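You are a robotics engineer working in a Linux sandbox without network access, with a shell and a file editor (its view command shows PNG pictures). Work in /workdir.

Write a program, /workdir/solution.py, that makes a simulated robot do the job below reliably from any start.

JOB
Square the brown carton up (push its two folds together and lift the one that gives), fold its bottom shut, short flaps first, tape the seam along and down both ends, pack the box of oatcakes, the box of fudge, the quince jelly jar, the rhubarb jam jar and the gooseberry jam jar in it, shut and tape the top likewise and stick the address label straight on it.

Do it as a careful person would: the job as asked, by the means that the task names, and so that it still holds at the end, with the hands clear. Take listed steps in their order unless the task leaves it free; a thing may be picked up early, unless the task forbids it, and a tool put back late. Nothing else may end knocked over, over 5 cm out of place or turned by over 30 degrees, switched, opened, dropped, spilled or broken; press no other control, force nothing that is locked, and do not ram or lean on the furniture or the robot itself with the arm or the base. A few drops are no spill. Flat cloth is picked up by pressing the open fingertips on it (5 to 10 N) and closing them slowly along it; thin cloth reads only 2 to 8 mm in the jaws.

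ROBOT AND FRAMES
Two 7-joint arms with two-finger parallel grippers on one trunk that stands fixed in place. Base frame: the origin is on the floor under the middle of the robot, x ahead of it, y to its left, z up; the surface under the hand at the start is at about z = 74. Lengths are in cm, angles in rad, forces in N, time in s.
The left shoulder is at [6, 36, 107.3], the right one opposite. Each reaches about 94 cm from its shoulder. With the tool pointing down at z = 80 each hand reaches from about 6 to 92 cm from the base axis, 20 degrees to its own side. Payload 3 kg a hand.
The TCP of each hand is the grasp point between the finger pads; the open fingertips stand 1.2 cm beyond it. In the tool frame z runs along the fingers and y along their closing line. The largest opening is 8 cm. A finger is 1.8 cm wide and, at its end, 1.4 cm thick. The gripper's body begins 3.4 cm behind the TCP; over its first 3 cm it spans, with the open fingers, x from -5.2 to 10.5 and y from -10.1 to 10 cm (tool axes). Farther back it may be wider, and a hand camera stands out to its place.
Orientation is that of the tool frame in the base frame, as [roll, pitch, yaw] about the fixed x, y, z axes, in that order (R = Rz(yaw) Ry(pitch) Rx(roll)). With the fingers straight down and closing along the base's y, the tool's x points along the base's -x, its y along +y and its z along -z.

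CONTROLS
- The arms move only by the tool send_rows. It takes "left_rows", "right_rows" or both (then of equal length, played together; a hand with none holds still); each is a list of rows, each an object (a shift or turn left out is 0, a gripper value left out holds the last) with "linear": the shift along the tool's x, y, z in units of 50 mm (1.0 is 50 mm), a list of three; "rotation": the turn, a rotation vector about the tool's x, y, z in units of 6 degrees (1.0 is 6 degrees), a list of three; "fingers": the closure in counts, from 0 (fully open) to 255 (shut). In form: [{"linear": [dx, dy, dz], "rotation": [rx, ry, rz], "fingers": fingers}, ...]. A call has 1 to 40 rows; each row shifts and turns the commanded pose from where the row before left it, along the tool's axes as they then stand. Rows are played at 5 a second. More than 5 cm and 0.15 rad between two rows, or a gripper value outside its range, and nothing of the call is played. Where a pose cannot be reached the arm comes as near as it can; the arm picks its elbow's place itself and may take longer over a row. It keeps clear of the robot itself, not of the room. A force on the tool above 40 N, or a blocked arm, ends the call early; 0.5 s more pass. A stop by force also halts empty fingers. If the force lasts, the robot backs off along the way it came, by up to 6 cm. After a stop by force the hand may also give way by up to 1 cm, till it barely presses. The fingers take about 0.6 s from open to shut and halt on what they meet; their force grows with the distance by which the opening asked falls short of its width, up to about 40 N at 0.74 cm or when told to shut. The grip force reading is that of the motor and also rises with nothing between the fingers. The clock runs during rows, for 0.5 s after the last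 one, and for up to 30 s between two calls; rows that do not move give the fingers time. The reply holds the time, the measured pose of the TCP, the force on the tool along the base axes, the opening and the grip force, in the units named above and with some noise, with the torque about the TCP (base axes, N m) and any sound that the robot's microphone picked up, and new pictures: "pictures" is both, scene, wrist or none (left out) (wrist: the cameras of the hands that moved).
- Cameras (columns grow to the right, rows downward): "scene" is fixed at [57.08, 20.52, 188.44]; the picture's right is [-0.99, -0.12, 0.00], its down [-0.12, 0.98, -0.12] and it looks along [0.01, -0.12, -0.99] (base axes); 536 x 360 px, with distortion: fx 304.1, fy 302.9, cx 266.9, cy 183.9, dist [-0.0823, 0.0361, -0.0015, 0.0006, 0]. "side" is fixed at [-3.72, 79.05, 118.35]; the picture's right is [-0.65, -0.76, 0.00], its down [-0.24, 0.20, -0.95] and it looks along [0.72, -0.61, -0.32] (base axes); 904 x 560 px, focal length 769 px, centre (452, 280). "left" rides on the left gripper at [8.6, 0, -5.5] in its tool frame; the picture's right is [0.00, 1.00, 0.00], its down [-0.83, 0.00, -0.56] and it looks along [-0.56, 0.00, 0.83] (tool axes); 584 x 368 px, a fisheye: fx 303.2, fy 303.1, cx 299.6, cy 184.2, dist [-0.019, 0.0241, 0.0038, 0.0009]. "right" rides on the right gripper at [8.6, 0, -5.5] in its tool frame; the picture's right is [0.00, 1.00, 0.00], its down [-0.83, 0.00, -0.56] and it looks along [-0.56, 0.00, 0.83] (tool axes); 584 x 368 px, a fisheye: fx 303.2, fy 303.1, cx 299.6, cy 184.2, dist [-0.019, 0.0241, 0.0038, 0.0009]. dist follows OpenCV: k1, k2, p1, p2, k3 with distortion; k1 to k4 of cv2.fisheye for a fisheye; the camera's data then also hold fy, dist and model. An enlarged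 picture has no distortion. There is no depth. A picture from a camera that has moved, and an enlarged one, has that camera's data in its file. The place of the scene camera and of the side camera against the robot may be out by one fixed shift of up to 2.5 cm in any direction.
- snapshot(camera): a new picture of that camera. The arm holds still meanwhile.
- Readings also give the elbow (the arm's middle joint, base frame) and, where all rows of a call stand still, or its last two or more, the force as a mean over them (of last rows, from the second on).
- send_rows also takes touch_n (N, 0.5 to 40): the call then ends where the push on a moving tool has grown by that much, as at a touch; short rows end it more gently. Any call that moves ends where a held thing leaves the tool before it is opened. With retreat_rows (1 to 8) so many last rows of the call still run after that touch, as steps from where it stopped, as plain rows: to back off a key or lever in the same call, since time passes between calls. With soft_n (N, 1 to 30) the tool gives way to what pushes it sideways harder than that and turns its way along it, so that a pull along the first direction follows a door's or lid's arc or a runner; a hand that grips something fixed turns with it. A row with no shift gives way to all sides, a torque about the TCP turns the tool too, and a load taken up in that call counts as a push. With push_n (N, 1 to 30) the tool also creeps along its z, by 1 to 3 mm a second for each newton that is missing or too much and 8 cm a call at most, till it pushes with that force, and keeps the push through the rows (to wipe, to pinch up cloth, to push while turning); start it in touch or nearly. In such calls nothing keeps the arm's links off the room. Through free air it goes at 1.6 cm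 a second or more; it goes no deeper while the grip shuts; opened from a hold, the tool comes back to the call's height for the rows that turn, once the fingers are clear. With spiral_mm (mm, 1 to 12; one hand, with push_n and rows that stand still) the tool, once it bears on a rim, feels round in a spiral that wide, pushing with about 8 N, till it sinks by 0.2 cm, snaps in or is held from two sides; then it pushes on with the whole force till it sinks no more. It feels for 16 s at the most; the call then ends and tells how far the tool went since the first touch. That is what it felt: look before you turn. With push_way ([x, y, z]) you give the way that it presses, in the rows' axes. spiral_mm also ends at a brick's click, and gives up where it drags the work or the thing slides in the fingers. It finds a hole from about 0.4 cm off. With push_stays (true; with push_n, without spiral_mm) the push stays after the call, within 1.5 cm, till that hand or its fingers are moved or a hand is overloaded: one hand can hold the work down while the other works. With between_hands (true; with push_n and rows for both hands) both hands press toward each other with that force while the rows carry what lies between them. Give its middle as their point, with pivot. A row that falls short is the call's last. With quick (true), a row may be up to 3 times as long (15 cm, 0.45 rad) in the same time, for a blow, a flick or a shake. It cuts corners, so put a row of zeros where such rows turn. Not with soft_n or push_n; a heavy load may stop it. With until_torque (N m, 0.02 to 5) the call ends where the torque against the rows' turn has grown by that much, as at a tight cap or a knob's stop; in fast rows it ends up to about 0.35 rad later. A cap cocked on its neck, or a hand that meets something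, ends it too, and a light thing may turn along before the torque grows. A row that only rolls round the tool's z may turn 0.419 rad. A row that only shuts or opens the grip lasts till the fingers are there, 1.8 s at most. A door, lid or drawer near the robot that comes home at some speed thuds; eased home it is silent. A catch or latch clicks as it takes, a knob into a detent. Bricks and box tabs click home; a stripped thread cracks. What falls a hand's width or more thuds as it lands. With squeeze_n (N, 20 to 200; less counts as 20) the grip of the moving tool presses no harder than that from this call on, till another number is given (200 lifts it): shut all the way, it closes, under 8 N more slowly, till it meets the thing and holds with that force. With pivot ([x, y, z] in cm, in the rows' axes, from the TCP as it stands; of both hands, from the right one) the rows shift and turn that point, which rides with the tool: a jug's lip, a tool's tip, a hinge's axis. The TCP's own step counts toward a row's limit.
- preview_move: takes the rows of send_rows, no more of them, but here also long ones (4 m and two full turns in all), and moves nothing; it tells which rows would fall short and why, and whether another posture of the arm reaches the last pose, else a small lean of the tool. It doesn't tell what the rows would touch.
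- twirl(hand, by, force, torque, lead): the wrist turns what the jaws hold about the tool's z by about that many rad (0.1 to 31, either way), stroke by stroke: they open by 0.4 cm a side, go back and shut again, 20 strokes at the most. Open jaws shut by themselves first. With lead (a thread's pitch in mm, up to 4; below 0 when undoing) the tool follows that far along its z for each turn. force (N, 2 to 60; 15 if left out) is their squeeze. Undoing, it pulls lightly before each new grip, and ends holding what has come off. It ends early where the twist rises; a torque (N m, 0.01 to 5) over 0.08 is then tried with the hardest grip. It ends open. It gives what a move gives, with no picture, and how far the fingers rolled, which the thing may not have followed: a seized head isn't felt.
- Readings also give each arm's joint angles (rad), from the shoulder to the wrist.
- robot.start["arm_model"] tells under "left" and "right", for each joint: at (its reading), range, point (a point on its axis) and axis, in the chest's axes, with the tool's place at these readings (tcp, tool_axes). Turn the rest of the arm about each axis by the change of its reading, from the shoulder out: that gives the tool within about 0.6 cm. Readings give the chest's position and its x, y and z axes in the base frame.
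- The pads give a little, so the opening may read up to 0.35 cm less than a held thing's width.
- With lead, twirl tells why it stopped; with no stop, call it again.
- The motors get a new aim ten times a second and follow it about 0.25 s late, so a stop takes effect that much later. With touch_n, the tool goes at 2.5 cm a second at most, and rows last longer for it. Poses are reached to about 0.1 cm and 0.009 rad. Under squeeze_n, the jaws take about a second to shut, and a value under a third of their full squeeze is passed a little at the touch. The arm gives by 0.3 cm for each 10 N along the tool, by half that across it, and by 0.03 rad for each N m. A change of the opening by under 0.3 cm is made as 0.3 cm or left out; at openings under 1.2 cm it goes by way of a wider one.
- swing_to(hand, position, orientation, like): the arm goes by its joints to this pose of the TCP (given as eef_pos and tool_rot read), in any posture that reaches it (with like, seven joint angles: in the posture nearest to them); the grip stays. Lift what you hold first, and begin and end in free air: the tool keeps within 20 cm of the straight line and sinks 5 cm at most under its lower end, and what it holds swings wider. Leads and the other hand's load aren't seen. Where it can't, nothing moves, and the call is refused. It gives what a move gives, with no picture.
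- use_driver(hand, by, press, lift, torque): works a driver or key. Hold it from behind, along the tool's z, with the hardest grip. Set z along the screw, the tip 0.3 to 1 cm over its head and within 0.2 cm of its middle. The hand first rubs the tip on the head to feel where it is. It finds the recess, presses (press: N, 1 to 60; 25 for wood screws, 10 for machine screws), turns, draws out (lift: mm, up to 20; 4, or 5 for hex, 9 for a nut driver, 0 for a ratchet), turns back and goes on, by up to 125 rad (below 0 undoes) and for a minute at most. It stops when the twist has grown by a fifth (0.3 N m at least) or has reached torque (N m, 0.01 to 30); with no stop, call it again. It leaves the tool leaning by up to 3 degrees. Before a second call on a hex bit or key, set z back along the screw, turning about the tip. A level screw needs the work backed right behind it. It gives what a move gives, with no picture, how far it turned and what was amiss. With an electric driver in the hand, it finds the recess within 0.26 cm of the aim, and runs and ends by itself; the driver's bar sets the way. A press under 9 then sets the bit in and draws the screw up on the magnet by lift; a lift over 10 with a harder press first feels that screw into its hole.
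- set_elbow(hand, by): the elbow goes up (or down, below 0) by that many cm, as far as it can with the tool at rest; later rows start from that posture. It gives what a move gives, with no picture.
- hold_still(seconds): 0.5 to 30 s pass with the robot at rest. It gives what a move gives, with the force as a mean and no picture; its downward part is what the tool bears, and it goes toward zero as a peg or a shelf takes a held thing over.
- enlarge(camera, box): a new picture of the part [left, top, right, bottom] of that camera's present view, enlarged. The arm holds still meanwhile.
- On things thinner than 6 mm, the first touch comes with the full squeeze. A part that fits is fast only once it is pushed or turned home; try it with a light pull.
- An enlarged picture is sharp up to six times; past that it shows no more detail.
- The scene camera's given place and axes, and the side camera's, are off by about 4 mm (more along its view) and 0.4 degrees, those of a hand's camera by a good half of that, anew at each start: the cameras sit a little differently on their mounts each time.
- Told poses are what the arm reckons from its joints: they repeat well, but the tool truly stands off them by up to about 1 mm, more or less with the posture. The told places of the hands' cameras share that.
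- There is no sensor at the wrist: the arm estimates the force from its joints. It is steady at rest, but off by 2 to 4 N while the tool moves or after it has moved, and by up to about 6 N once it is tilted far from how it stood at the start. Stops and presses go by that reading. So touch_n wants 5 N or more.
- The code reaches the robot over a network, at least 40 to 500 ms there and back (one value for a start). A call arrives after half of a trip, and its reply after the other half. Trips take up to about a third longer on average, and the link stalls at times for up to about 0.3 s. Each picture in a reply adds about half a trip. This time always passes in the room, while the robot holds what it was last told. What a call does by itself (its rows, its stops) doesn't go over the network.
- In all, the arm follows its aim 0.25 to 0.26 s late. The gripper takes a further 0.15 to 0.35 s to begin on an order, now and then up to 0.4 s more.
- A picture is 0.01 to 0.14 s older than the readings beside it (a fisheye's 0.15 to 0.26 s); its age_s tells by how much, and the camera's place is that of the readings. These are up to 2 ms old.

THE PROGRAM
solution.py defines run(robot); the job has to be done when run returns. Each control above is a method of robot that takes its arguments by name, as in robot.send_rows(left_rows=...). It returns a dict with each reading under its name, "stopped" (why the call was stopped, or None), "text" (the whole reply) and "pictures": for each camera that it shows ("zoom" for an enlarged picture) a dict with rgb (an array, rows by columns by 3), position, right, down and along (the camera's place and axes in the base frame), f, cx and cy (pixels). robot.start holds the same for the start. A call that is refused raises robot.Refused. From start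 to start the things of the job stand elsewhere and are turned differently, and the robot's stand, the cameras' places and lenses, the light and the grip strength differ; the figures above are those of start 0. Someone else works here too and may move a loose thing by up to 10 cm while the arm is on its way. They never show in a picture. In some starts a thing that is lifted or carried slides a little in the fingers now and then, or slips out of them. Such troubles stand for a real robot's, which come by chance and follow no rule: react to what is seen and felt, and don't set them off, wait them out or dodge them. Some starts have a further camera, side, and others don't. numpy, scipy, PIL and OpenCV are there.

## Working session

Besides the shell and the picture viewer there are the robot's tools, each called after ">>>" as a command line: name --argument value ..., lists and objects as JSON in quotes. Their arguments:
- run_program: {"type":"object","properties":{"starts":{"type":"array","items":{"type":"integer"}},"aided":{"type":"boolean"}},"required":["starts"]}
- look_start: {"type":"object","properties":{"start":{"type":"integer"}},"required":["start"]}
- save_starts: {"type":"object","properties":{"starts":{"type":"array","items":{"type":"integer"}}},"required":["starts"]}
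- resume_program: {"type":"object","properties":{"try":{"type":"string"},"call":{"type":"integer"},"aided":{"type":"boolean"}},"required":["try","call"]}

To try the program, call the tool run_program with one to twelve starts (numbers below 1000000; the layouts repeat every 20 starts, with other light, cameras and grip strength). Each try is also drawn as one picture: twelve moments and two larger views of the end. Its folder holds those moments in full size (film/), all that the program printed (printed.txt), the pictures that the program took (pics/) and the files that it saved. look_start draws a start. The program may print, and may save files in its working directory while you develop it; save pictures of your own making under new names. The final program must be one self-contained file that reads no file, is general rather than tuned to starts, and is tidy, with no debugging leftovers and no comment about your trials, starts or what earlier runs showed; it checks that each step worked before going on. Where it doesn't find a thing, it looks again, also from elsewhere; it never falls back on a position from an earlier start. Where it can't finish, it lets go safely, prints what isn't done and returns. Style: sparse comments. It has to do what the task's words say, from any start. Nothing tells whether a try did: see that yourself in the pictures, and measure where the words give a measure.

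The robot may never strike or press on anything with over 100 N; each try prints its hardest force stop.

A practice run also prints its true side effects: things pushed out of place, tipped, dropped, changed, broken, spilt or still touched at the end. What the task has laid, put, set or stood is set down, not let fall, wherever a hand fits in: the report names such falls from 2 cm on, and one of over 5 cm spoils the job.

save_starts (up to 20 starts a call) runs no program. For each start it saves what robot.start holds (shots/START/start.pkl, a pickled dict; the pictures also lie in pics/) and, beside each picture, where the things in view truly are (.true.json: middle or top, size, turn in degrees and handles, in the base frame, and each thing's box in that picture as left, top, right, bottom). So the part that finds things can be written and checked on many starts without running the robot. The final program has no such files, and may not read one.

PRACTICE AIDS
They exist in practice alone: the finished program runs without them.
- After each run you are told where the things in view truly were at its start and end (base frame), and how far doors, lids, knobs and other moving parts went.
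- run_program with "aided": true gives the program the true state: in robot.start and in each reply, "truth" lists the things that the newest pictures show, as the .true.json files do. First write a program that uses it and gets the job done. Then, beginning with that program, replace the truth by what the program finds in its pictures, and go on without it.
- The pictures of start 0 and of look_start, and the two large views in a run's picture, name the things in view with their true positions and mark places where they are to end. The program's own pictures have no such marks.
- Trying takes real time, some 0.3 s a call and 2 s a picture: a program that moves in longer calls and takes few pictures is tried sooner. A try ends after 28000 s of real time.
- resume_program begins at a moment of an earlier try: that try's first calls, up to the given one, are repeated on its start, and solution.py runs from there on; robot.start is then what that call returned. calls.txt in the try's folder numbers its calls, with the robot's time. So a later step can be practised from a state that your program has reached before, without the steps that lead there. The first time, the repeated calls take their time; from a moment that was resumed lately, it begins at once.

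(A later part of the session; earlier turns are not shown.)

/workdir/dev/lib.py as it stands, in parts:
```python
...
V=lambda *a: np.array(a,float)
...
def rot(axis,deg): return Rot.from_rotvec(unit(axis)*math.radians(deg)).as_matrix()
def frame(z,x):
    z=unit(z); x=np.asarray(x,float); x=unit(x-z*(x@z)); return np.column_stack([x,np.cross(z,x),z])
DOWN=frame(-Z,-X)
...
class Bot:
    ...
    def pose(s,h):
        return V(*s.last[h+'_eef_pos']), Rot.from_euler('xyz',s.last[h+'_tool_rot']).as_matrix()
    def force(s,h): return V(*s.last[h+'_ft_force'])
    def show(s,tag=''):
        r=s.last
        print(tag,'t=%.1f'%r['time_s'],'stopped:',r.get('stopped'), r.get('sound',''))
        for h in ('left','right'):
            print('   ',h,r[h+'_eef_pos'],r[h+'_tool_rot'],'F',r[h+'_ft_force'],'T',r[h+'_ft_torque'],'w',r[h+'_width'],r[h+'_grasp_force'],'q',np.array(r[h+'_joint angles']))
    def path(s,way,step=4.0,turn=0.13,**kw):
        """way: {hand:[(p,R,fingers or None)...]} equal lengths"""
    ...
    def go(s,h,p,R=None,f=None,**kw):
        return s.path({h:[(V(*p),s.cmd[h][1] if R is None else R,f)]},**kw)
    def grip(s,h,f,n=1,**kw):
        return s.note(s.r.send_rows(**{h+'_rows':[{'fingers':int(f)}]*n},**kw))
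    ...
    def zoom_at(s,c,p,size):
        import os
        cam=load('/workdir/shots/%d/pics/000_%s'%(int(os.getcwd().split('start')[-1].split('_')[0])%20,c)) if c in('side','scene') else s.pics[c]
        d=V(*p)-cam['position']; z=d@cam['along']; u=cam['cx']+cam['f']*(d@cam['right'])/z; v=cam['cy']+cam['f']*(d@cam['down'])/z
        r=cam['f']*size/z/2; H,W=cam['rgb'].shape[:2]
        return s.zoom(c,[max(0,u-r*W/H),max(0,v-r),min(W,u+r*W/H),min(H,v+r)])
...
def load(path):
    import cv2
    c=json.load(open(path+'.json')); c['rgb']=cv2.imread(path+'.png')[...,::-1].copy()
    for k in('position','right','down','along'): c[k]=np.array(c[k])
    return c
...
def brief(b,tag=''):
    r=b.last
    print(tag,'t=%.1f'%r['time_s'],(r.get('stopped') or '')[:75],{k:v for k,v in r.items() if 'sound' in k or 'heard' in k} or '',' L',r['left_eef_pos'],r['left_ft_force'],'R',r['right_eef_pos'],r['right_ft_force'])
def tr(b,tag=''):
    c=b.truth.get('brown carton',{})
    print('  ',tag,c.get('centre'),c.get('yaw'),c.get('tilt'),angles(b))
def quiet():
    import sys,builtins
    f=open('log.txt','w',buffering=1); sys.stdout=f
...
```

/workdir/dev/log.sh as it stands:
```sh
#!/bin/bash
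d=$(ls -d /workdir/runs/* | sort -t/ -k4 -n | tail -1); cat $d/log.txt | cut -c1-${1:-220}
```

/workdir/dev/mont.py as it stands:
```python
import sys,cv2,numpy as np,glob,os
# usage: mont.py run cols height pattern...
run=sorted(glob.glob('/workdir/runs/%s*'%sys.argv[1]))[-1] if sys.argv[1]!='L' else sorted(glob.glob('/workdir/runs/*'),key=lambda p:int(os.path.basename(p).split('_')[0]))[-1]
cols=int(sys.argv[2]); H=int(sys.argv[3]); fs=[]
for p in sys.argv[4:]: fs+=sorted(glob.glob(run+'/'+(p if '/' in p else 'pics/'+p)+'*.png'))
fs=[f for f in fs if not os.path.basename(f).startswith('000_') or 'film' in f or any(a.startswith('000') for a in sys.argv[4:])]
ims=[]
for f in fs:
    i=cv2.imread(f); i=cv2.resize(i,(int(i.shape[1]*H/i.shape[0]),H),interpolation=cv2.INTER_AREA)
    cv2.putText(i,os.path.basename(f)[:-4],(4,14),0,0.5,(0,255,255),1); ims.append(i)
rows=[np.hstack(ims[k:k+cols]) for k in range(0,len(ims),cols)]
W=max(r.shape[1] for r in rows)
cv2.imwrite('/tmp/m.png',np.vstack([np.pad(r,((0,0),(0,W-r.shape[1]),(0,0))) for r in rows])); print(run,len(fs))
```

View /workdir/start0/pics/000_scene.png

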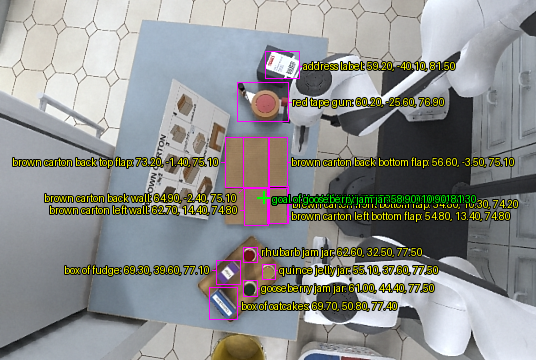

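View /workdir/start0/pics/000_side.png

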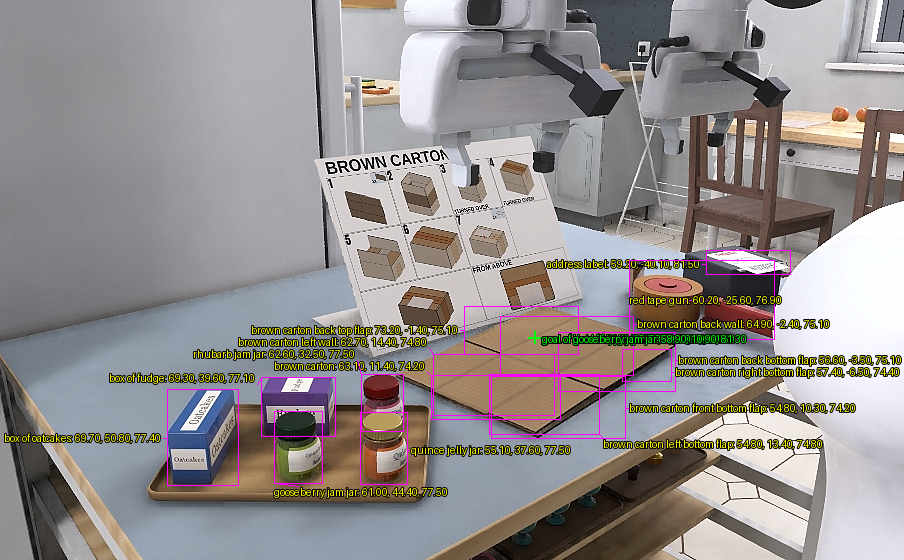

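```bash
cd /workdir; ls runs/00[2-4]*/pics; python3 - <<'E'
import json,glob,numpy as np
for s in range(20):
    T={}
    for f in glob.glob(f'shots/{s}/pics/*.true.json'):
        d=json.load(open(f))
        d=d if isinstance(d,list) else d.get('things',d)
        for t in d: T[t['name']]=t
    g=lambda n:(np.round(T[n]['centre'][:2]).astype(int).tolist(),round(T[n].get('yaw',0))) if n in T else None
    print(s,'C',g('brown carton'),'G',g('red tape gun'),'T',g('preserves tray'),'F',g('label feeder'),'L',g('carton leaflet'), len(glob.glob(f'shots/{s}/pics/*side.png')))
E
```

```text
runs/002_start0/pics:
000_left.json
000_left.png
000_right.json
000_right.png
000_scene.json
000_scene.png
000_side.json
000_side.png
001_zoom.json
001_zoom.png
002_zoom.json
002_zoom.png
003_zoom.json
003_zoom.png
004_zoom.json
004_zoom.png

runs/003_start0/pics:
000_left.json
000_left.png
000_right.json
000_right.png
000_scene.json
000_scene.png
000_side.json
000_side.png
001_right.json
001_right.png
002_right.json
002_right.png
002_scene.json
002_scene.png
003_zoom.json
003_zoom.png
004_right.json
004_right.png
005_zoom.json
005_zoom.png
006_right.json
006_right.png
007_zoom.json
007_zoom.png
010_right.json
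010_right.png
011_zoom.json
011_zoom.png

runs/004_start16/pics:
000_left.json
000_left.png
000_right.json
000_right.png
000_scene.json
000_scene.png
000_side.json
000_side.png
009_zoom.json
009_zoom.png
012_zoom.json
012_zoom.png
017_zoom.json
017_zoom.png
022_zoom.json
022_zoom.png
024_scene.json
024_scene.png
026_zoom.json
026_zoom.png
0 C ([63, 11], -83) G ([60, -26], 0) T None F None L None 1
1 C ([46, 13], -91) G None T ([46, 44], -143) F None L ([76, 7], -91) 1
2 C ([51, 14], -86) G None T None F None L None 1
3 C ([66, 2], -114) G ([65, -35], 0) T None F None L None 1
4 C ([65, 17], -107) G ([67, -21], 2) T None F None L None 1
5 C ([57, 6], -85) G None T ([56, 34], 3) F None L None 1
6 C ([65, 3], -100) G ([61, -30], 0) T ([66, 34], -81) F None L None 1
7 C None G None T ([58, 44], -156) F None L None 1
8 C ([62, -2], -110) G None T ([63, 27], 84) F None L None 1
9 C ([48, 1], -87) G None T ([57, 30], 95) F None L ([81, -6], -85) 1
10 C ([50, -1], -94) G None T ([56, 36], -73) F None L None 1
11 C ([52, 16], -98) G None T ([52, 44], 13) F None L None 1
12 C ([46, 14], -74) G None T ([51, 44], -119) F None L ([79, 5], -82) 1
13 C ([56, 10], -65) G None T ([75, 37], 93) F None L None 1
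14 C ([45, 6], -90) G ([48, -29], 0) T ([45, 34], -11) F None L ([76, -3], -90) 1
15 C ([47, 7], -103) G ([53, -31], -3) T ([54, 39], -122) F None L ([80, -3], -90) 1
16 C ([58, 8], -88) G None T ([57, 35], 99) F None L None 1
17 C ([54, 11], -100) G None T None F None L ([85, 1], -80) 1
18 C ([65, -2], -81) G None T ([66, 28], -35) F None L None 1
19 C ([40, 10], -70) G None T ([53, 40], 62) F None L ([71, 2], -86) 1
```

```bash
cd /workdir; python3 dev/mont.py 003 3 500 '00[357]_zoom' '011_zoom' ; cp /tmp/m.png /tmp/m1.png; python3 dev/mont.py 002 2 500 '00*_zoom'
```

```text
/workdir/runs/003_start0 4
/workdir/runs/002_start0 4
```

View /tmp/m1.png

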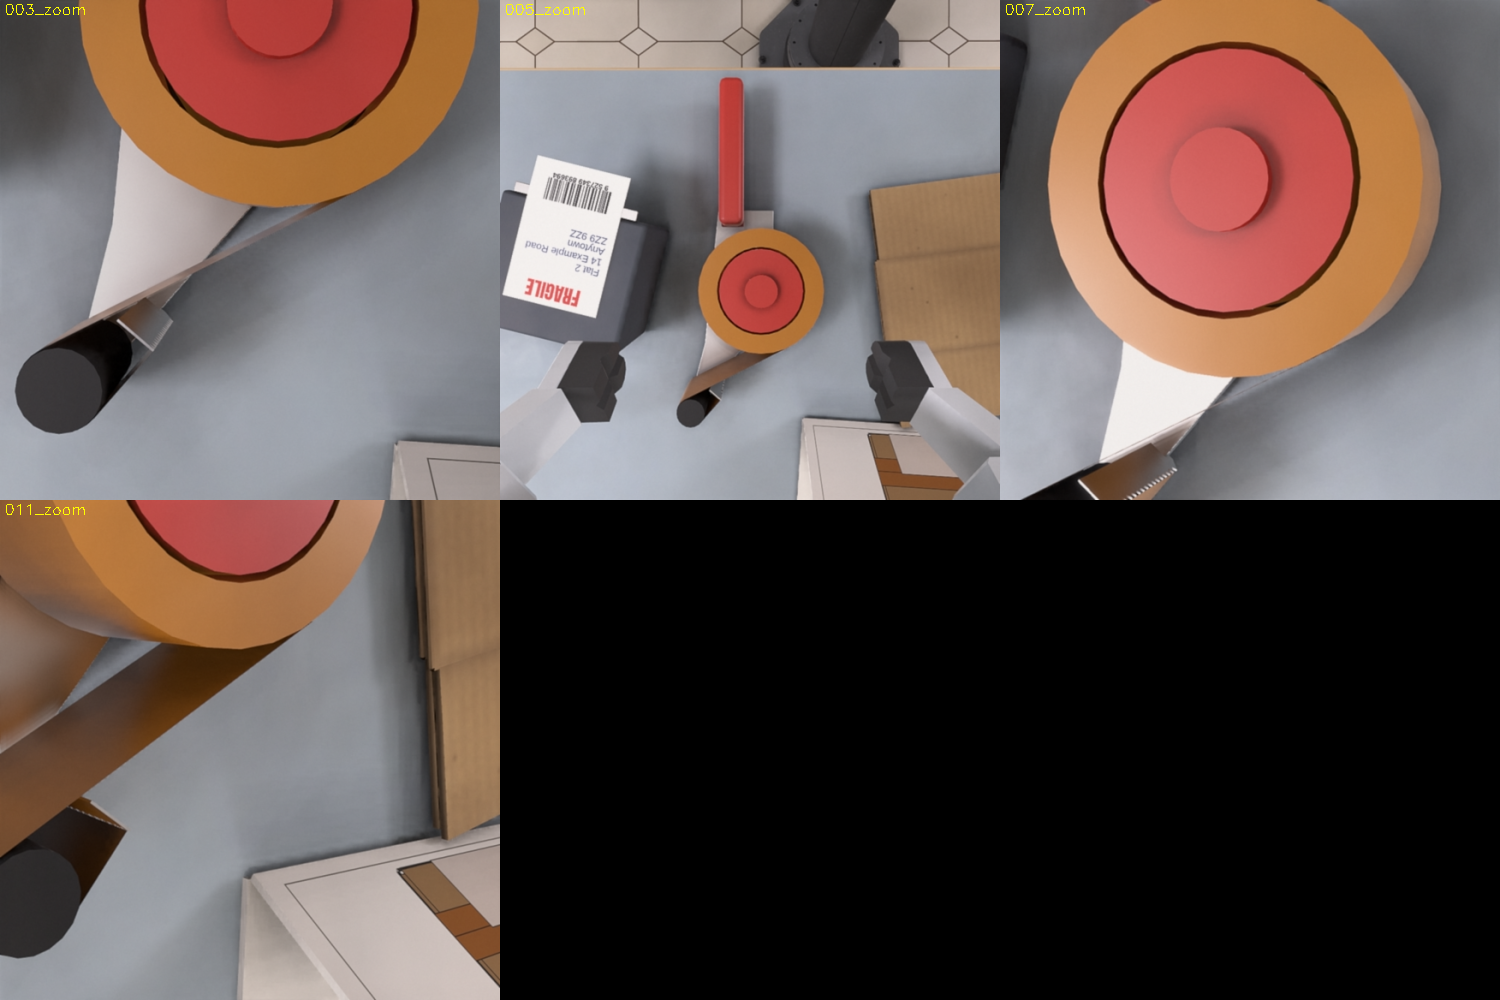

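View /tmp/m.png

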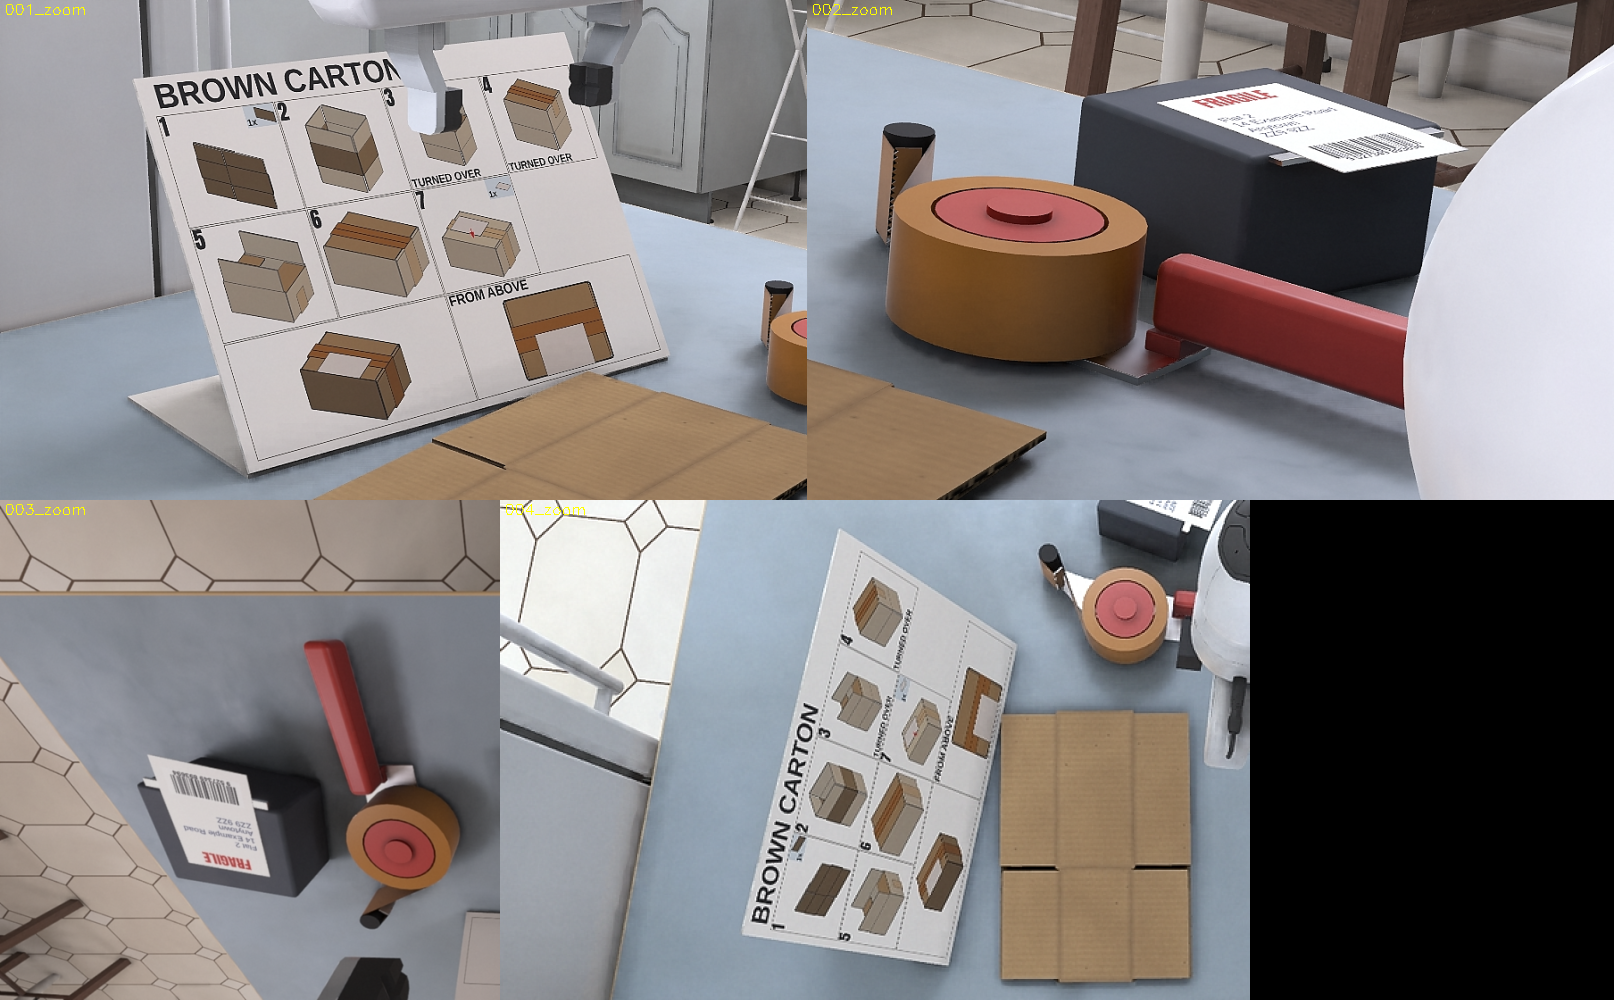

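```bash
cd /workdir; tail -5 runs/009*/calls.txt | cut -c1-200; tail -4 runs/009*/log.txt; python3 - <<'E'
import json,glob
T={}
for f in glob.glob('/workdir/shots/10/pics/*.true.json'):
    d=json.load(open(f)); d=d if isinstance(d,list) else d.get('things',d)
    for t in d: T[t['name']]=t
for n,t in T.items(): print({k:v for k,v in t.items() if k!='box'})
E
```

```text
21 40.4 s send_rows
22 41.7 s send_rows
23 43.1 s send_rows
24 48.6 s hold_still
25 48.7 s enlarge
100 t=41.7    L [52.61, 27.68, 94.94] [0.4, -0.2, 1.7] R [50.26, -7.08, 89.4] [-1.9, -1.4, -0.8]
      [50.7, 1.4, 74.2] 0 100.3
      [50.7, 1.5, 74.2] 0 83.4
    [50.7, 1.5, 74.2] -94.0 0 {'back b': 0.0, 'back t': 0.0, 'back wall': 96.7, 'front b': 0.0, 'front t': 0.1, 'left b': 0.0, 'left t': 0.0, 'left wall': 83.3, 'right b': -0.0, 'right wall': 83.3}
{'name': 'brown carton', 'centre': [50.5, -1.3, 74.2], 'size': [20.0, 9.6, 0.4], 'yaw': -94.0, 'tilt': 0, 'foot_top_z': [74.0, 74.3]}
{'name': 'box of oatcakes', 'centre': [65.4, 41.2, 77.4], 'size': [10.0, 4.0, 6.0], 'yaw': -73.0, 'tilt': 0, 'foot_top_z': [74.4, 80.4]}
{'name': 'brown carton inside', 'top': [46.3, -1.0, 81.3], 'size': [18.8, 12.8], 'yaw': -94.0}
{'name': 'box of fudge', 'centre': [59.1, 31.9, 77.1], 'size': [4.0, 7.5, 5.5], 'yaw': -73.0, 'tilt': 0, 'foot_top_z': [74.4, 79.9]}
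{'name': 'quince jelly jar', 'centre': [46.0, 37.8, 77.5], 'size': [4.8, 4.8, 6.2], 'yaw': -73.0, 'tilt': 0, 'foot_top_z': [74.4, 80.6]}
{'name': 'rhubarb jam jar', 'centre': [49.7, 29.5, 77.5], 'size': [4.8, 4.8, 6.2], 'yaw': -73.0, 'tilt': 0, 'foot_top_z': [74.4, 80.6]}
{'name': 'gooseberry jam jar', 'centre': [54.6, 40.5, 77.5], 'size': [4.8, 4.8, 6.2], 'yaw': -73.0, 'tilt': 0, 'foot_top_z': [74.4, 80.6]}
{'name': 'address label', 'centre': [55.2, -48.4, 81.5], 'size': [7.6, 11.4, 0.0], 'yaw': -92.0, 'tilt': 0, 'foot_top_z': [81.4, 81.6]}
{'name': 'preserves tray', 'centre': [56.4, 36.4, 74.5], 'size': [19.0, 28.0, 1.1], 'yaw': -73.0, 'tilt': 0, 'foot_top_z': [74.0, 75.1]}
{'name': 'brown carton left bottom flap', 'centre': [42.7, 2.3, 74.8], 'handles': [[39.8, 0.3, 74.9]], 'moves': 'turns', 'axis': [-0.07, -1.0, 0.03], 'pivot': [46.3, 2.0, 74.8], 'now': 0.0, 'shut_open': [90.0, 0.0]}
{'name': 'brown carton front bottom flap', 'centre': [42.1, -0.7, 74.2], 'handles': [[39.6, 2.7, 74.2]], 'moves': 'turns', 'axis': [0.07, 1.0, 0.0], 'pivot': [45.7, -0.9, 74.2], 'now': 0.0, 'shut_open': [90.0, 0.0]}
{'name': 'brown carton back bottom flap', 'centre': [41.1, -14.6, 75.1], 'handles': [[38.1, -17.7, 75.1]], 'moves': 'turns', 'axis': [-0.07, -1.0, 0.0], 'pivot': [44.6, -14.9, 75.1], 'now': 0.0, 'shut_open': [90.0, 0.0]}
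{'name': 'brown carton left wall', 'centre': [50.7, 1.7, 74.8], 'moves': 'turns', 'axis': [-1.0, 0.07, 0.0], 'pivot': [50.2, -5.3, 74.9], 'now': 2.0, 'shut_open': [90.0, 0.0]}
{'name': 'brown carton back wall', 'centre': [49.5, -15.2, 75.1], 'moves': 'turns', 'axis': [-1.0, 0.07, 0.0], 'pivot': [48.7, -25.2, 74.9], 'now': 178.0, 'shut_open': [90.0, 0.0]}
{'name': 'brown carton right bottom flap', 'centre': [41.3, -17.7, 74.4], 'handles': [[38.7, -15.2, 74.3]], 'moves': 'turns', 'axis': [0.07, 1.0, -0.03], 'pivot': [44.8, -17.9, 74.4], 'now': -0.0, 'shut_open': [90.0, 0.0]}
{'name': 'brown carton left top flap', 'centre': [58.6, 1.1, 74.8], 'handles': [[61.4, 1.0, 74.8]], 'moves': 'turns', 'axis': [0.07, 1.0, -0.03], 'pivot': [55.1, 1.4, 74.8], 'now': 0.0, 'shut_open': [90.0, 0.0]}
```

View /workdir/runs/009_start10/film.png

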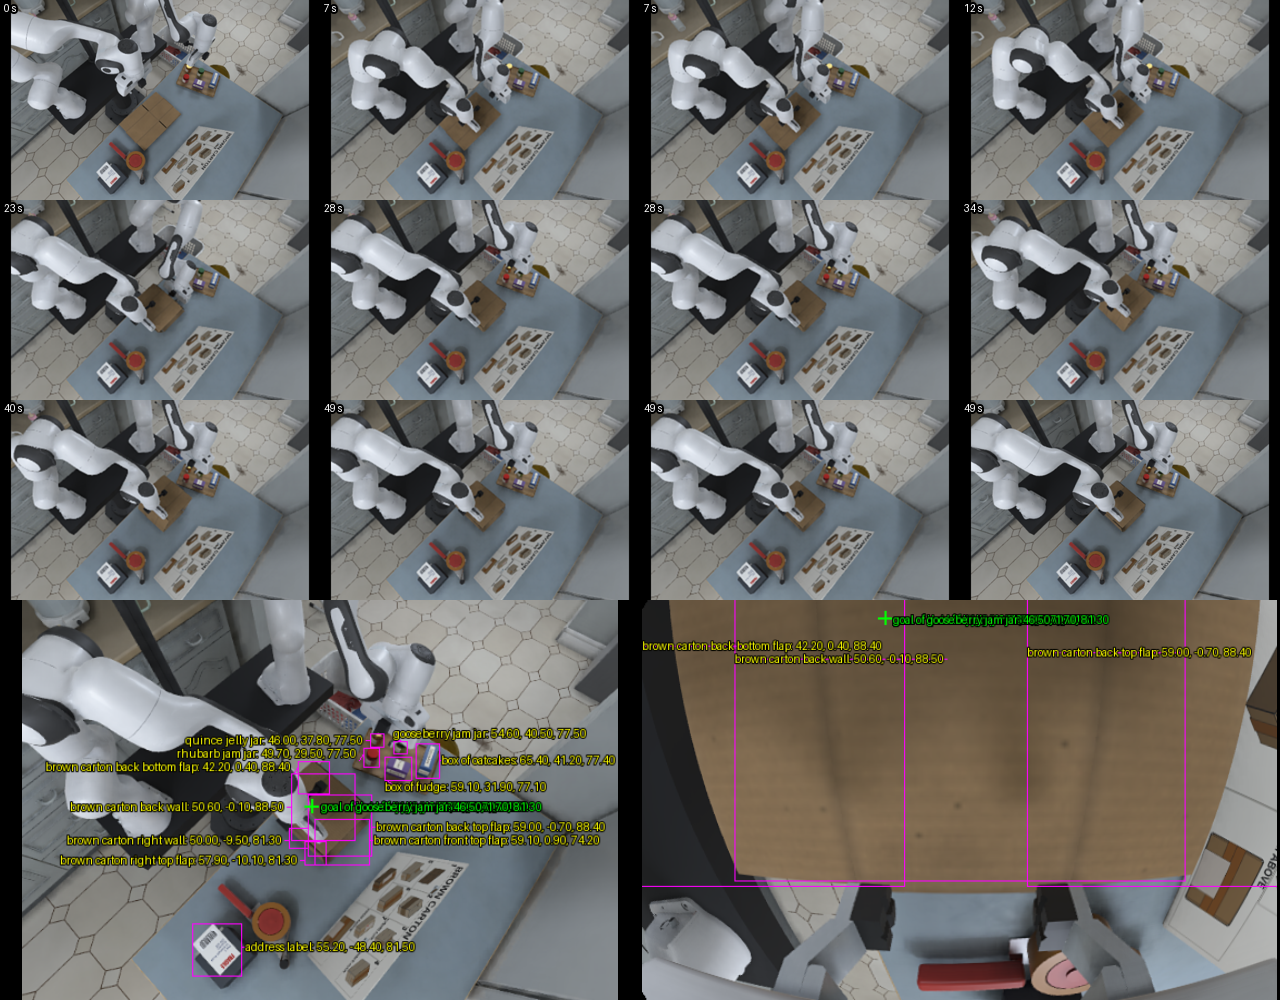

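```bash
cd /workdir; cat > solution.py <<'E'
import sys,os
sys.path.insert(0,'/workdir/dev')
from lib import *
def run(robot):
    quiet()
    b=Bot(robot)
    C=V(50.7,1.5,74); ex=rot(Z,-94)@X; ey=np.cross(Z,ex)
    P=lambda s,t,z: C+ex*s+ey*t+Z*z
    p,R=b.pose('right')
    Rp=frame(ey,ex)
    b.path({'right':[(p+Z*8,R,0),(P(8,-16,30),frame(-Z+ey*.5,ex),0),(P(1.5,-16,14.5),Rp,120),(P(1.5,-9.3,14.5),Rp,120)]}); brief(b)
    b.grip('right',255,3); b.show(); tr(b)
    M=P(0.8,0,7.35); off=Rp.T@(b.cmd['right'][0]-M)
    def H(m,Rt): return V(*m)+Rt@off,Rt,None
    W=V(50,2,0)
    b.path({'right':[H(M+Z*5,Rp)]}); brief(b); tr(b)
    b.path({'right':[H(M+Z*z,rot(ex,-a)@Rp) for a,z in ((30,9),(60,10),(90,9))]}); brief(b); tr(b); b.zoom_at('side',M+Z*8,45)
    b.path({'right':[H(W+Z*89,DOWN)]}); brief(b); tr(b)
    b.path({'right':[H(W+Z*86.5,DOWN)]},step=1); brief(b); tr(b)
    b.path({'right':[H(W+Z*85.8,DOWN)]},step=.5); brief(b); tr(b)
    b.grip('right',100,3); tr(b)
    b.go('right',b.cmd['right'][0]+Z*8); tr(b); b.zoom_at('side',W+Z*86,45)
    for n,t in b.truth.items():
        if 'carton' in n: print({k:v for k,v in t.items() if k!='box'})
E
```

```text
(no output)
```

>>> resume_program --try "runs/009_start10" --call 23 --aided true

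```text
start 10: the program ran to its end; ended at 57 s after 11 calls; force stops 1, the hardest at 45 N; side effects: none; picture: runs/012_start10/film.png
truly, at the start (base frame, cm): brown carton middle [50.5, -1.3, 74.2], turned -94.0 degrees; box of oatcakes middle [65.4, 41.2, 77.4], turned -73.0 degrees; brown carton inside top [46.3, -1.0, 81.3], turned -94.0 degrees; box of fudge middle [59.1, 31.9, 77.1], turned -73.0 degrees; quince jelly jar middle [46.0, 37.8, 77.5], turned -73.0 degrees; rhubarb jam jar middle [49.7, 29.5, 77.5], turned -73.0 degrees; gooseberry jam jar middle [54.6, 40.5, 77.5], turned -73.0 degrees; address label middle [55.2, -48.4, 81.5], turned -92.0 degrees; preserves tray middle [56.4, 36.4, 74.5], turned -73.0 degrees; brown carton left bottom flap middle [42.7, 2.3, 74.8], turned to 0.0 degrees (shut 90.0, open 0.0); brown carton front bottom flap middle [42.1, -0.7, 74.2], turned to 0.0 degrees (shut 90.0, open 0.0); brown carton back bottom flap middle [41.1, -14.6, 75.1], turned to 0.0 degrees (shut 90.0, open 0.0); brown carton left wall middle [50.7, 1.7, 74.8], turned to 2.0 degrees (shut 90.0, open 0.0); brown carton back wall middle [49.5, -15.2, 75.1], turned to 178.0 degrees (shut 90.0, open 0.0); brown carton right bottom flap middle [41.3, -17.7, 74.4], turned to -0.0 degrees (shut 90.0, open 0.0); brown carton left top flap middle [58.6, 1.1, 74.8], turned to 0.0 degrees (shut 90.0, open 0.0)
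truly, at the end (base frame, cm): brown carton middle [50.7, 1.5, 74.2], turned -94.0 degrees; box of oatcakes middle [65.4, 41.2, 77.4], turned -73.0 degrees; brown carton inside top [46.5, 1.7, 81.3], turned -94.0 degrees; box of fudge middle [59.1, 31.9, 77.1], turned -73.0 degrees; quince jelly jar middle [46.0, 37.8, 77.5], turned -73.0 degrees; rhubarb jam jar middle [49.7, 29.5, 77.5], turned -73.0 degrees; gooseberry jam jar middle [54.6, 40.5, 77.5], turned -73.0 degrees; address label middle [55.2, -48.4, 81.5], turned -92.0 degrees; brown carton back bottom flap middle [42.2, 0.4, 88.4], turned to 0.0 degrees (shut 90.0, open 0.0); brown carton back wall middle [50.6, -0.1, 88.5], turned to 96.7 degrees (shut 90.0, open 0.0); brown carton left wall middle [51.4, 10.8, 81.3], turned to 83.3 degrees (shut 90.0, open 0.0); preserves tray middle [56.4, 36.4, 74.5], turned -73.0 degrees; brown carton left top flap middle [59.3, 10.3, 81.3], turned to 0.0 degrees (shut 90.0, open 0.0); brown carton back top flap middle [59.0, -0.7, 88.4], turned to 0.0 degrees (shut 90.0, open 0.0); brown carton left bottom flap middle [43.4, 11.4, 81.3], turned to 0.0 degrees (shut 90.0, open 0.0); brown carton right bottom flap middle [42.0, -9.0, 81.3], turned to -0.0 degrees (shut 90.0, open 0.0)
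truly, parts that move: brown carton left bottom flap turns from 90 (shut) to 0 (open) degrees: 0 at the start, 0 to 0 on the way, 0 at the end; brown carton front bottom flap turns from 90 (shut) to 0 (open) degrees: 0 at the start, 0 to 0.1 on the way, 0 at the end; brown carton back bottom flap turns from 90 (shut) to 0 (open) degrees: 0 at the start, 0 to 0 on the way, 0 at the end; brown carton left wall turns from 90 (shut) to 0 (open) degrees: 2 at the start, 2 to 135 on the way, 83.3 at the end; brown carton back wall turns from 90 (shut) to 0 (open) degrees: 178 at the start, 45 to 178 on the way, 96.7 at the end; brown carton right bottom flap turns from 90 (shut) to 0 (open) degrees: -0 at the start, -0 to -0 on the way, -0 at the end; brown carton left top flap turns from 90 (shut) to 0 (open) degrees: 0 at the start, 0 to 0 on the way, 0 at the end; brown carton back top flap turns from 90 (shut) to 0 (open) degrees: 0 at the start, 0 to 0 on the way, 0 at the end
```

```bash
cd /workdir; dev/log.sh 260; python3 dev/mont.py L 2 450 '*zoom'
```

```text
 t=47.7    L [52.6, 27.68, 94.93] [0.6, 0.5, 0.8] R [46.32, -7.32, 101.29] [-0.3, -2.0, -0.3]
 t=49.6 stopped: None 
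    left [52.61, 27.68, 94.92] [-3.135, 0.265, 1.505] F [0.7, 0.6, 0.6] T [-0.11, 0.22, -0.12] w 4.9 0.1 q [-0.84 -0.05  0.95  2.45  0.45  0.76 -1.86]
    right [46.33, -7.31, 101.22] [-3.039, -0.258, 0.757] F [0.6, -1.7, -1.2] T [0.19, 0.14, 0.01] w 0.0 31.1 q [ 2.08  1.5  -1.89  2.38  1.57  1.71  2.07]
    [50.7, 1.5, 74.2] -94.0 0 {'back b': 0.0, 'back t': 0.0, 'back wall': 96.7, 'front b': 0.0, 'front t': 0.1, 'left b': 0.0, 'left t': 0.0, 'left wall': 83.3, 'right b': -0.0}
 t=50.5    L [52.61, 27.68, 94.92] [0.7, 0.6, 0.7] R [46.17, -7.13, 101.16] [-0.7, -3.3, -0.7]
    [50.7, 1.5, 74.2] -94.0 0 {'back b': 0.0, 'back t': 0.0, 'back wall': 96.7, 'front b': 0.0, 'front t': 0.1, 'left b': 0.0, 'left t': 0.0, 'left wall': 83.3, 'right b': -0.0}
 t=51.3    L [52.6, 27.68, 94.93] [0.5, 0.7, 0.8] R [46.08, -7.02, 101.07] [-0.2, -2.6, -0.6]
    [50.7, 1.5, 74.2] -94.0 0 {'back b': 0.0, 'back t': 0.0, 'back wall': 96.7, 'front b': 0.0, 'front t': 0.1, 'left b': 0.0, 'left t': 0.0, 'left wall': 83.3, 'right b': -0.0}
 t=52.2    L [52.61, 27.68, 94.92] [0.5, 0.7, 0.7] R [46.09, -7.03, 101.06] [-0.2, -2.7, -0.6]
    [50.7, 1.5, 74.2] -94.0 0 {'back b': 0.0, 'back t': 0.0, 'back wall': 96.7, 'front b': 0.0, 'front t': 0.1, 'left b': 0.0, 'left t': 0.0, 'left wall': 83.3, 'right b': -0.0, 'right wall': 83.3}
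 t=53.4    L [52.61, 27.68, 94.92] [0.6, 0.6, 0.7] R [46.36, -6.48, 98.6] [0.4, -0.7, 1.0]
    [50.7, 1.5, 74.2] -94.0 0 {'back b': 0.0, 'back t': 0.0, 'back wall': 96.7, 'front b': 0.0, 'front t': 0.1, 'left b': 0.0, 'left t': 0.0, 'left wall': 83.3, 'right b': -0.0, 'right t': -0.0, 'right wall': 83.3}
 t=54.3    L [52.61, 27.68, 94.92] [0.5, 0.6, 0.7] R [46.48, -6.24, 97.94] [-0.4, -0.9, 0.8]
    [50.7, 1.5, 74.2] -94.0 0 {'back b': 0.0, 'back t': 0.0, 'back wall': 96.7, 'front b': 0.0, 'front t': 0.1, 'left b': 0.0, 'left t': 0.0, 'left wall': 83.3, 'right b': -0.0, 'right t': -0.0, 'right wall': 83.3}
    [50.7, 1.5, 74.2] -94.0 0 {'back b': 0.0, 'back t': 0.0, 'back wall': 96.7, 'front b': 0.0, 'front t': 0.1, 'left b': 0.0, 'left t': 0.0, 'left wall': 83.3, 'right b': -0.0, 'right t': -0.0, 'right wall': 83.3}
    [50.7, 1.5, 74.2] -94.0 0 {'back b': 0.0, 'back t': 0.0, 'back wall': 96.7, 'front b': 0.0, 'front t': 0.1, 'left b': 0.0, 'left t': 0.0, 'left wall': 83.3, 'right b': -0.0, 'right t': -0.0, 'right wall': 83.3}
{'name': 'brown carton', 'centre': [50.7, 1.5, 74.2], 'size': [20.0, 9.6, 0.4], 'yaw': -94.0, 'tilt': 0, 'foot_top_z': [74.0, 74.3]}
{'name': 'brown carton inside', 'top': [46.5, 1.7, 81.3], 'size': [18.8, 12.8], 'yaw': -94.0}
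{'name': 'brown carton back wall', 'centre': [50.6, -0.1, 88.5], 'moves': 'turns', 'axis': [-1.0, 0.07, 0.0], 'pivot': [49.9, -10.1, 88.3], 'now': 96.7, 'shut_open': [90.0, 0.0]}
{'name': 'brown carton back top flap', 'centre': [59.0, -0.7, 88.4], 'handles': [[61.7, -0.9, 88.4]], 'moves': 'turns', 'axis': [0.07, 1.0, 0.0], 'pivot': [55.4, -0.5, 88.5], 'now': 0.0, 'shut_open': [90.0, 0.0]}
{'name': 'brown carton back bottom flap', 'centre': [42.2, 0.4, 88.4], 'handles': [[39.3, -2.6, 88.4]], 'moves': 'turns', 'axis': [-0.07, -1.0, 0.0], 'pivot': [45.8, 0.2, 88.5], 'now': 0.0, 'shut_open': [90.0, 0.0]}
{'name': 'brown carton right bottom flap', 'centre': [42.0, -9.0, 81.3], 'handles': [[39.3, -8.5, 79.1]], 'moves': 'turns', 'axis': [0.01, 0.12, -0.99], 'pivot': [45.5, -9.2, 81.3], 'now': -0.0, 'shut_open': [90.0, 0.0]}
{'name': 'brown carton left wall', 'centre': [51.4, 10.8, 81.3], 'moves': 'turns', 'axis': [-1.0, 0.07, 0.0], 'pivot': [51.3, 9.8, 88.3], 'now': 83.3, 'shut_open': [90.0, 0.0]}
{'name': 'brown carton front top flap', 'centre': [59.1, 0.9, 74.2], 'handles': [[61.8, 0.7, 74.2]], 'moves': 'turns', 'axis': [-0.07, -1.0, 0.0], 'pivot': [55.5, 1.1, 74.2], 'now': 0.1, 'shut_open': [90.0, 0.0]}
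{'name': 'brown carton front bottom flap', 'centre': [42.4, 2.0, 74.2], 'handles': [[39.9, 5.4, 74.2]], 'moves': 'turns', 'axis': [0.07, 1.0, 0.0], 'pivot': [45.9, 1.8, 74.2], 'now': 0.0, 'shut_open': [90.0, 0.0]}
{'name': 'brown carton left top flap', 'centre': [59.3, 10.3, 81.3], 'handles': [[62.1, 10.1, 81.3]], 'moves': 'turns', 'axis': [0.01, 0.12, -0.99], 'pivot': [55.8, 10.5, 81.3], 'now': 0.0, 'shut_open': [90.0, 0.0]}
{'name': 'brown carton left bottom flap', 'centre': [43.4, 11.4, 81.3], 'handles': [[40.7, 11.3, 83.6]], 'moves': 'turns', 'axis': [-0.01, -0.12, 0.99], 'pivot': [46.9, 11.1, 81.3], 'now': 0.0, 'shut_open': [90.0, 0.0]}
{'name': 'brown carton right wall', 'centre': [50.0, -9.5, 81.3], 'moves': 'turns', 'axis': [-1.0, 0.07, 0.0], 'pivot': [50.0, -8.5, 74.3], 'now': 83.3, 'shut_open': [90.0, 0.0]}
{'name': 'brown carton right top flap', 'centre': [57.9, -10.1, 81.3], 'handles': [[60.7, -10.2, 81.3]], 'moves': 'turns', 'axis': [-0.01, -0.12, 0.99], 'pivot': [54.4, -9.8, 81.3], 'now': -0.0, 'shut_open': [90.0, 0.0]}
/workdir/runs/012_start10 2
```

View /tmp/m.png

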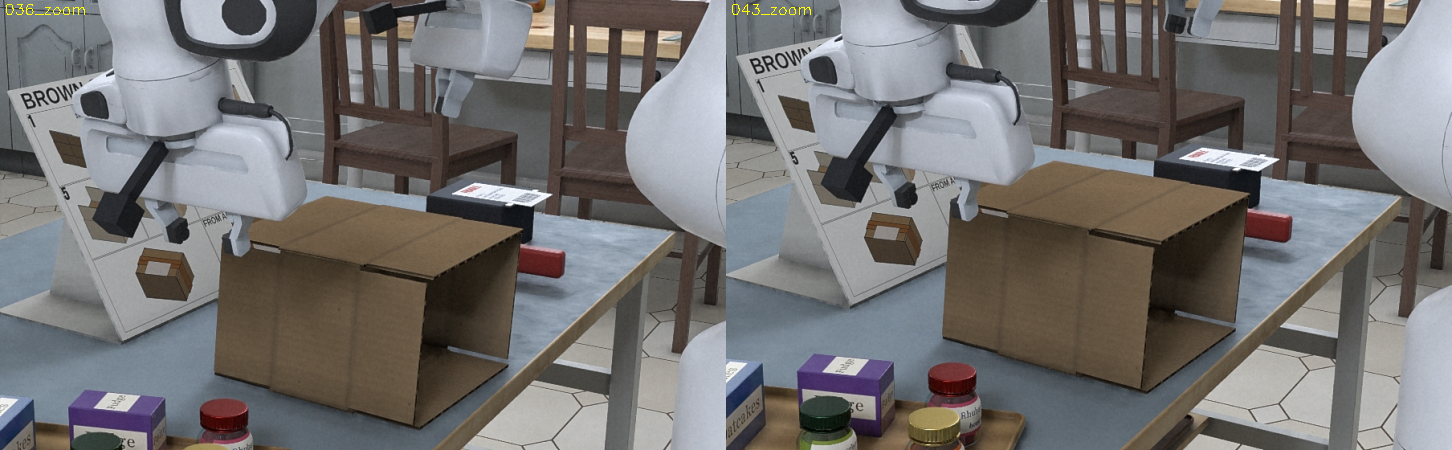

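```bash
cd /workdir; python3 - <<'E'
import pickle
d=pickle.load(open('shots/10/start.pkl','rb'))
for h in('left','right'): print(h,d['arm_model'][h])
print(d['text'][:1500])
E
cat runs/012*/calls.txt | tail -14 | cut -c1-200; ls runs/012*; cat runs/012*/printed.txt | head
```

```text
left {'at': [0.01885, -0.13561, 0.05725, 2.45603, 0.01065, 0.8203, 0.06859], 'range': [[-2.86234, 2.86234], [-1.72788, 1.72788], [-2.86234, 2.86234], [0.10472, 3.03687], [-2.86234, 2.86234], [-0.57596, 3.12414], [-3.64774, 2.07694]], 'point': [[6.0, 36.0, 0.0], [6.0, 36.0, 0.0], [1.73, 36.08, 31.31], [9.88, 35.46, 32.42], [43.52, 33.07, 12.29], [43.52, 33.07, 12.29], [52.31, 32.47, 1.6]], 'axis': [[0.0, 0.0, -1.0], [0.0188, 0.9998, 0.0], [0.1352, -0.0025, -0.9908], [0.0754, 0.9971, 0.0077], [-0.7301, 0.0499, 0.6815], [0.0682, 0.9977, 0.0], [-0.0008, 0.0001, 1.0]], 'slides': [False, False, False, False, False, False, False], 'tcp': [52.31, 32.47, -8.4], 'tool_axes': [[-1.0, -0.0004, -0.0008], [-0.0004, 1.0, -0.0001], [0.0008, -0.0001, -1.0]]}
right {'at': [0.61296, -0.23981, 0.10455, 2.37033, 0.02897, 1.0095, 0.69988], 'range': [[-2.86234, 2.86234], [-1.72788, 1.72788], [-2.86234, 2.86234], [0.10472, 3.03687], [-2.86234, 2.86234], [-0.57596, 3.12414], [-3.64774, 2.07694]], 'point': [[6.0, -36.0, 0.0], [6.0, -36.0, 0.0], [-0.14, -40.32, 30.7], [5.89, -35.03, 32.64], [33.98, -11.1, 19.2], [33.98, -11.1, 19.2], [40.72, -5.43, 8.5]], 'axis': [[0.0, 0.0, 1.0], [-0.5753, 0.8179, 0.0], [-0.1942, -0.1366, 0.9714], [-0.6551, 0.7552, -0.0248], [0.6482, 0.5448, -0.532], [-0.6435, 0.7654, -0.0002], [0.0004, 0.0, -1.0]], 'slides': [False, False, False, False, False, False, False], 'tcp': [40.72, -5.43, -1.5], 'tool_axes': [[-1.0, 0.0009, -0.0004], [0.0009, 1.0, 0.0], [0.0004, 0.0, -1.0]]}
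time_s: 0.0
left_eef_pos: [52.3, 32.46, 98.91]
left_tool_rot: [3.142, 0.0, 3.141]
left_ft_force: [0.0, 0.0, 0.0]
left_ft_torque: [0.0, 0.0, 0.0]
left_width: 8.0
left_grasp_force: 0.1
left_joint angles: [0.019, -0.136, 0.058, 2.456, 0.01, 0.82, 0.068]
left_elbow: [9.89, 35.5, 139.7]
right_eef_pos: [40.74, -5.44, 105.8]
right_tool_rot: [-3.141, 0.0, 3.141]
right_ft_force: [0.0, 0.0, 0.0]
right_ft_torque: [0.0, 0.0, 0.0]
right_width: 8.0
right_grasp_force: 0.1
right_joint angles: [0.613, -0.239, 0.105, 2.37, 0.03, 1.009, 0.7]
right_elbow: [5.91, -34.99, 139.91]
chest position: [0.02, -0.01, 107.3]
chest axes: [[1.0, 0.0, 0.0], [0.0, 1.0, 0.0], [0.0, 0.0, 1.0]]
21 40.4 s send_rows
22 41.7 s send_rows
23 43.1 s send_rows
24 47.7 s send_rows
25 49.6 s send_rows
26 50.5 s send_rows
27 51.3 s send_rows
28 51.4 s enlarge
29 52.2 s send_rows
30 53.4 s send_rows
31 54.3 s send_rows
32 55.9 s send_rows
33 56.8 s send_rows
34 56.9 s enlarge
calls.txt
film
film.png
log.txt
pics
printed.txt
solution.py
```

View /workdir/runs/012_start10/film.png

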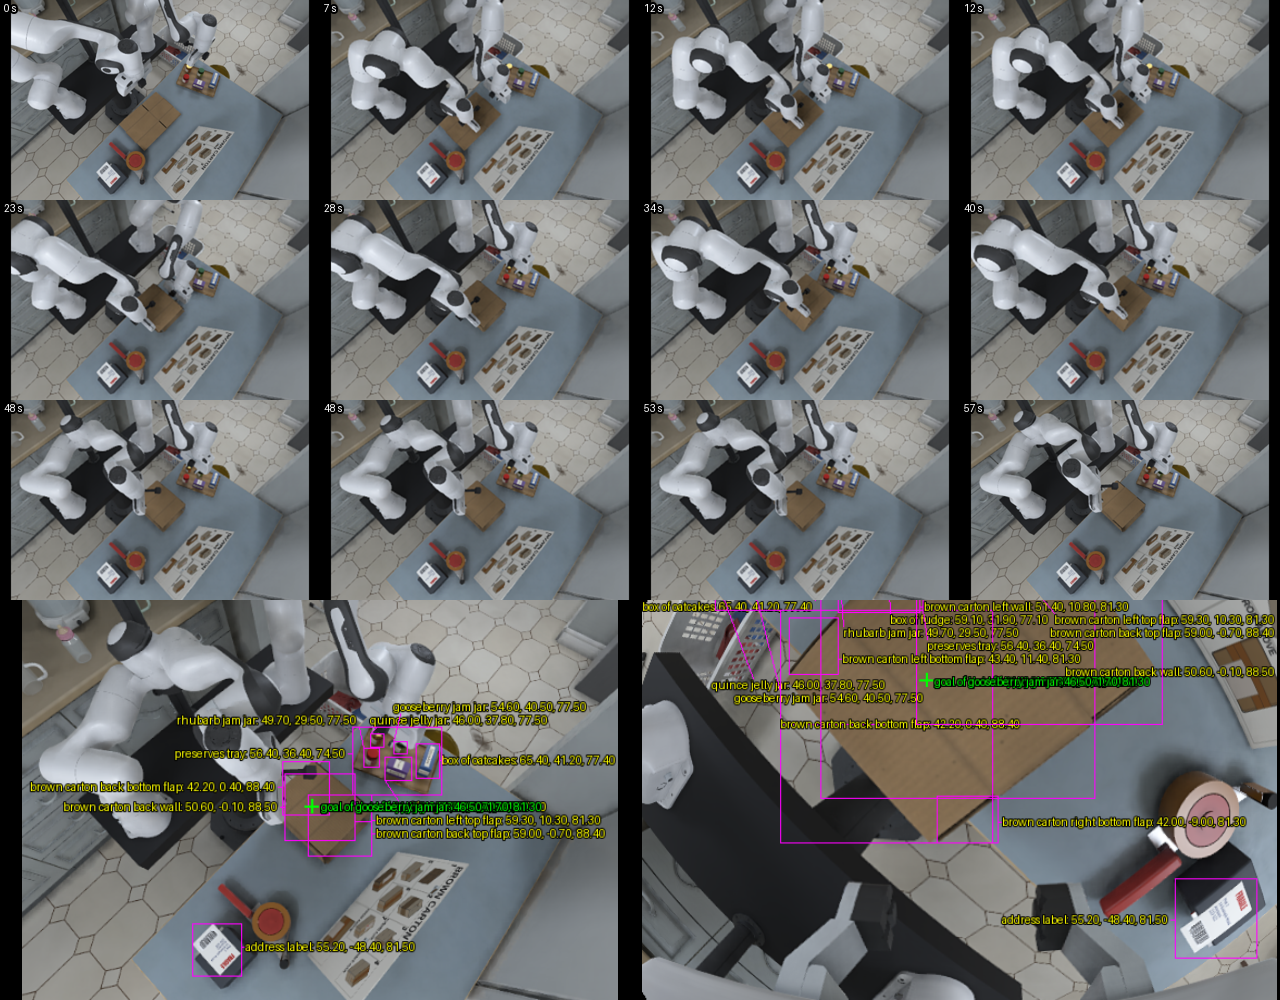

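```bash
cd /workdir; cat >> dev/lib.py <<'E'
def words(r):
    return [l[:160] for l in r.get('text','').split('\n') if l and not l.startswith(('left_','right_','chest','time_s','truth'))]
def brief(b,tag='',hs='LR'):
    r=b.last; s='%s t=%.1f %s'%(tag,r['time_s'],words(r) or '')
    for h in ('left','right'):
        if h[0].upper() in hs:
            p,R=b.pose(h); e=np.linalg.norm(p-b.cmd[h][0])
            s+=' %s%s F%s w%.2f'%(h[0].upper(),np.round(p,1),np.round(b.force(h),1),r[h+'_width'])+(' OFF %.1f'%e if e>.8 else '')
    print(s)
def qs(b,h): print('   q',h,V(*b.last[h+'_joint angles']),'elbow',b.last[h+'_elbow'])
def tr(b,tag=''):
    now={t['name']:t for t in b.last.get('truth',[])}
    c=now.get('brown carton',{})
    print('  ',tag,c.get('centre'),c.get('yaw'),c.get('tilt'),' '.join('%s=%.0f'%(''.join(w[0] for w in n.split()[2:4]).replace('bw','Bw'),t['now']) for n,t in sorted(now.items()) if 'now' in t))
E
python3 - <<'E'
s=open('/workdir/solution.py').read()
s=s.replace("[(p+Z*8,R,0),","[(p+Z*8,R,0),(P(12,-5,28),DOWN,0),").replace("b.show();","brief(b); qs(b,'right');")
s=s.replace("if 'carton' in n:","if 'flap' in n and 0 or n=='brown carton' or 'wall' in n:")
open('/workdir/solution.py','w').write(s)
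E
```

```text
(no output)
```

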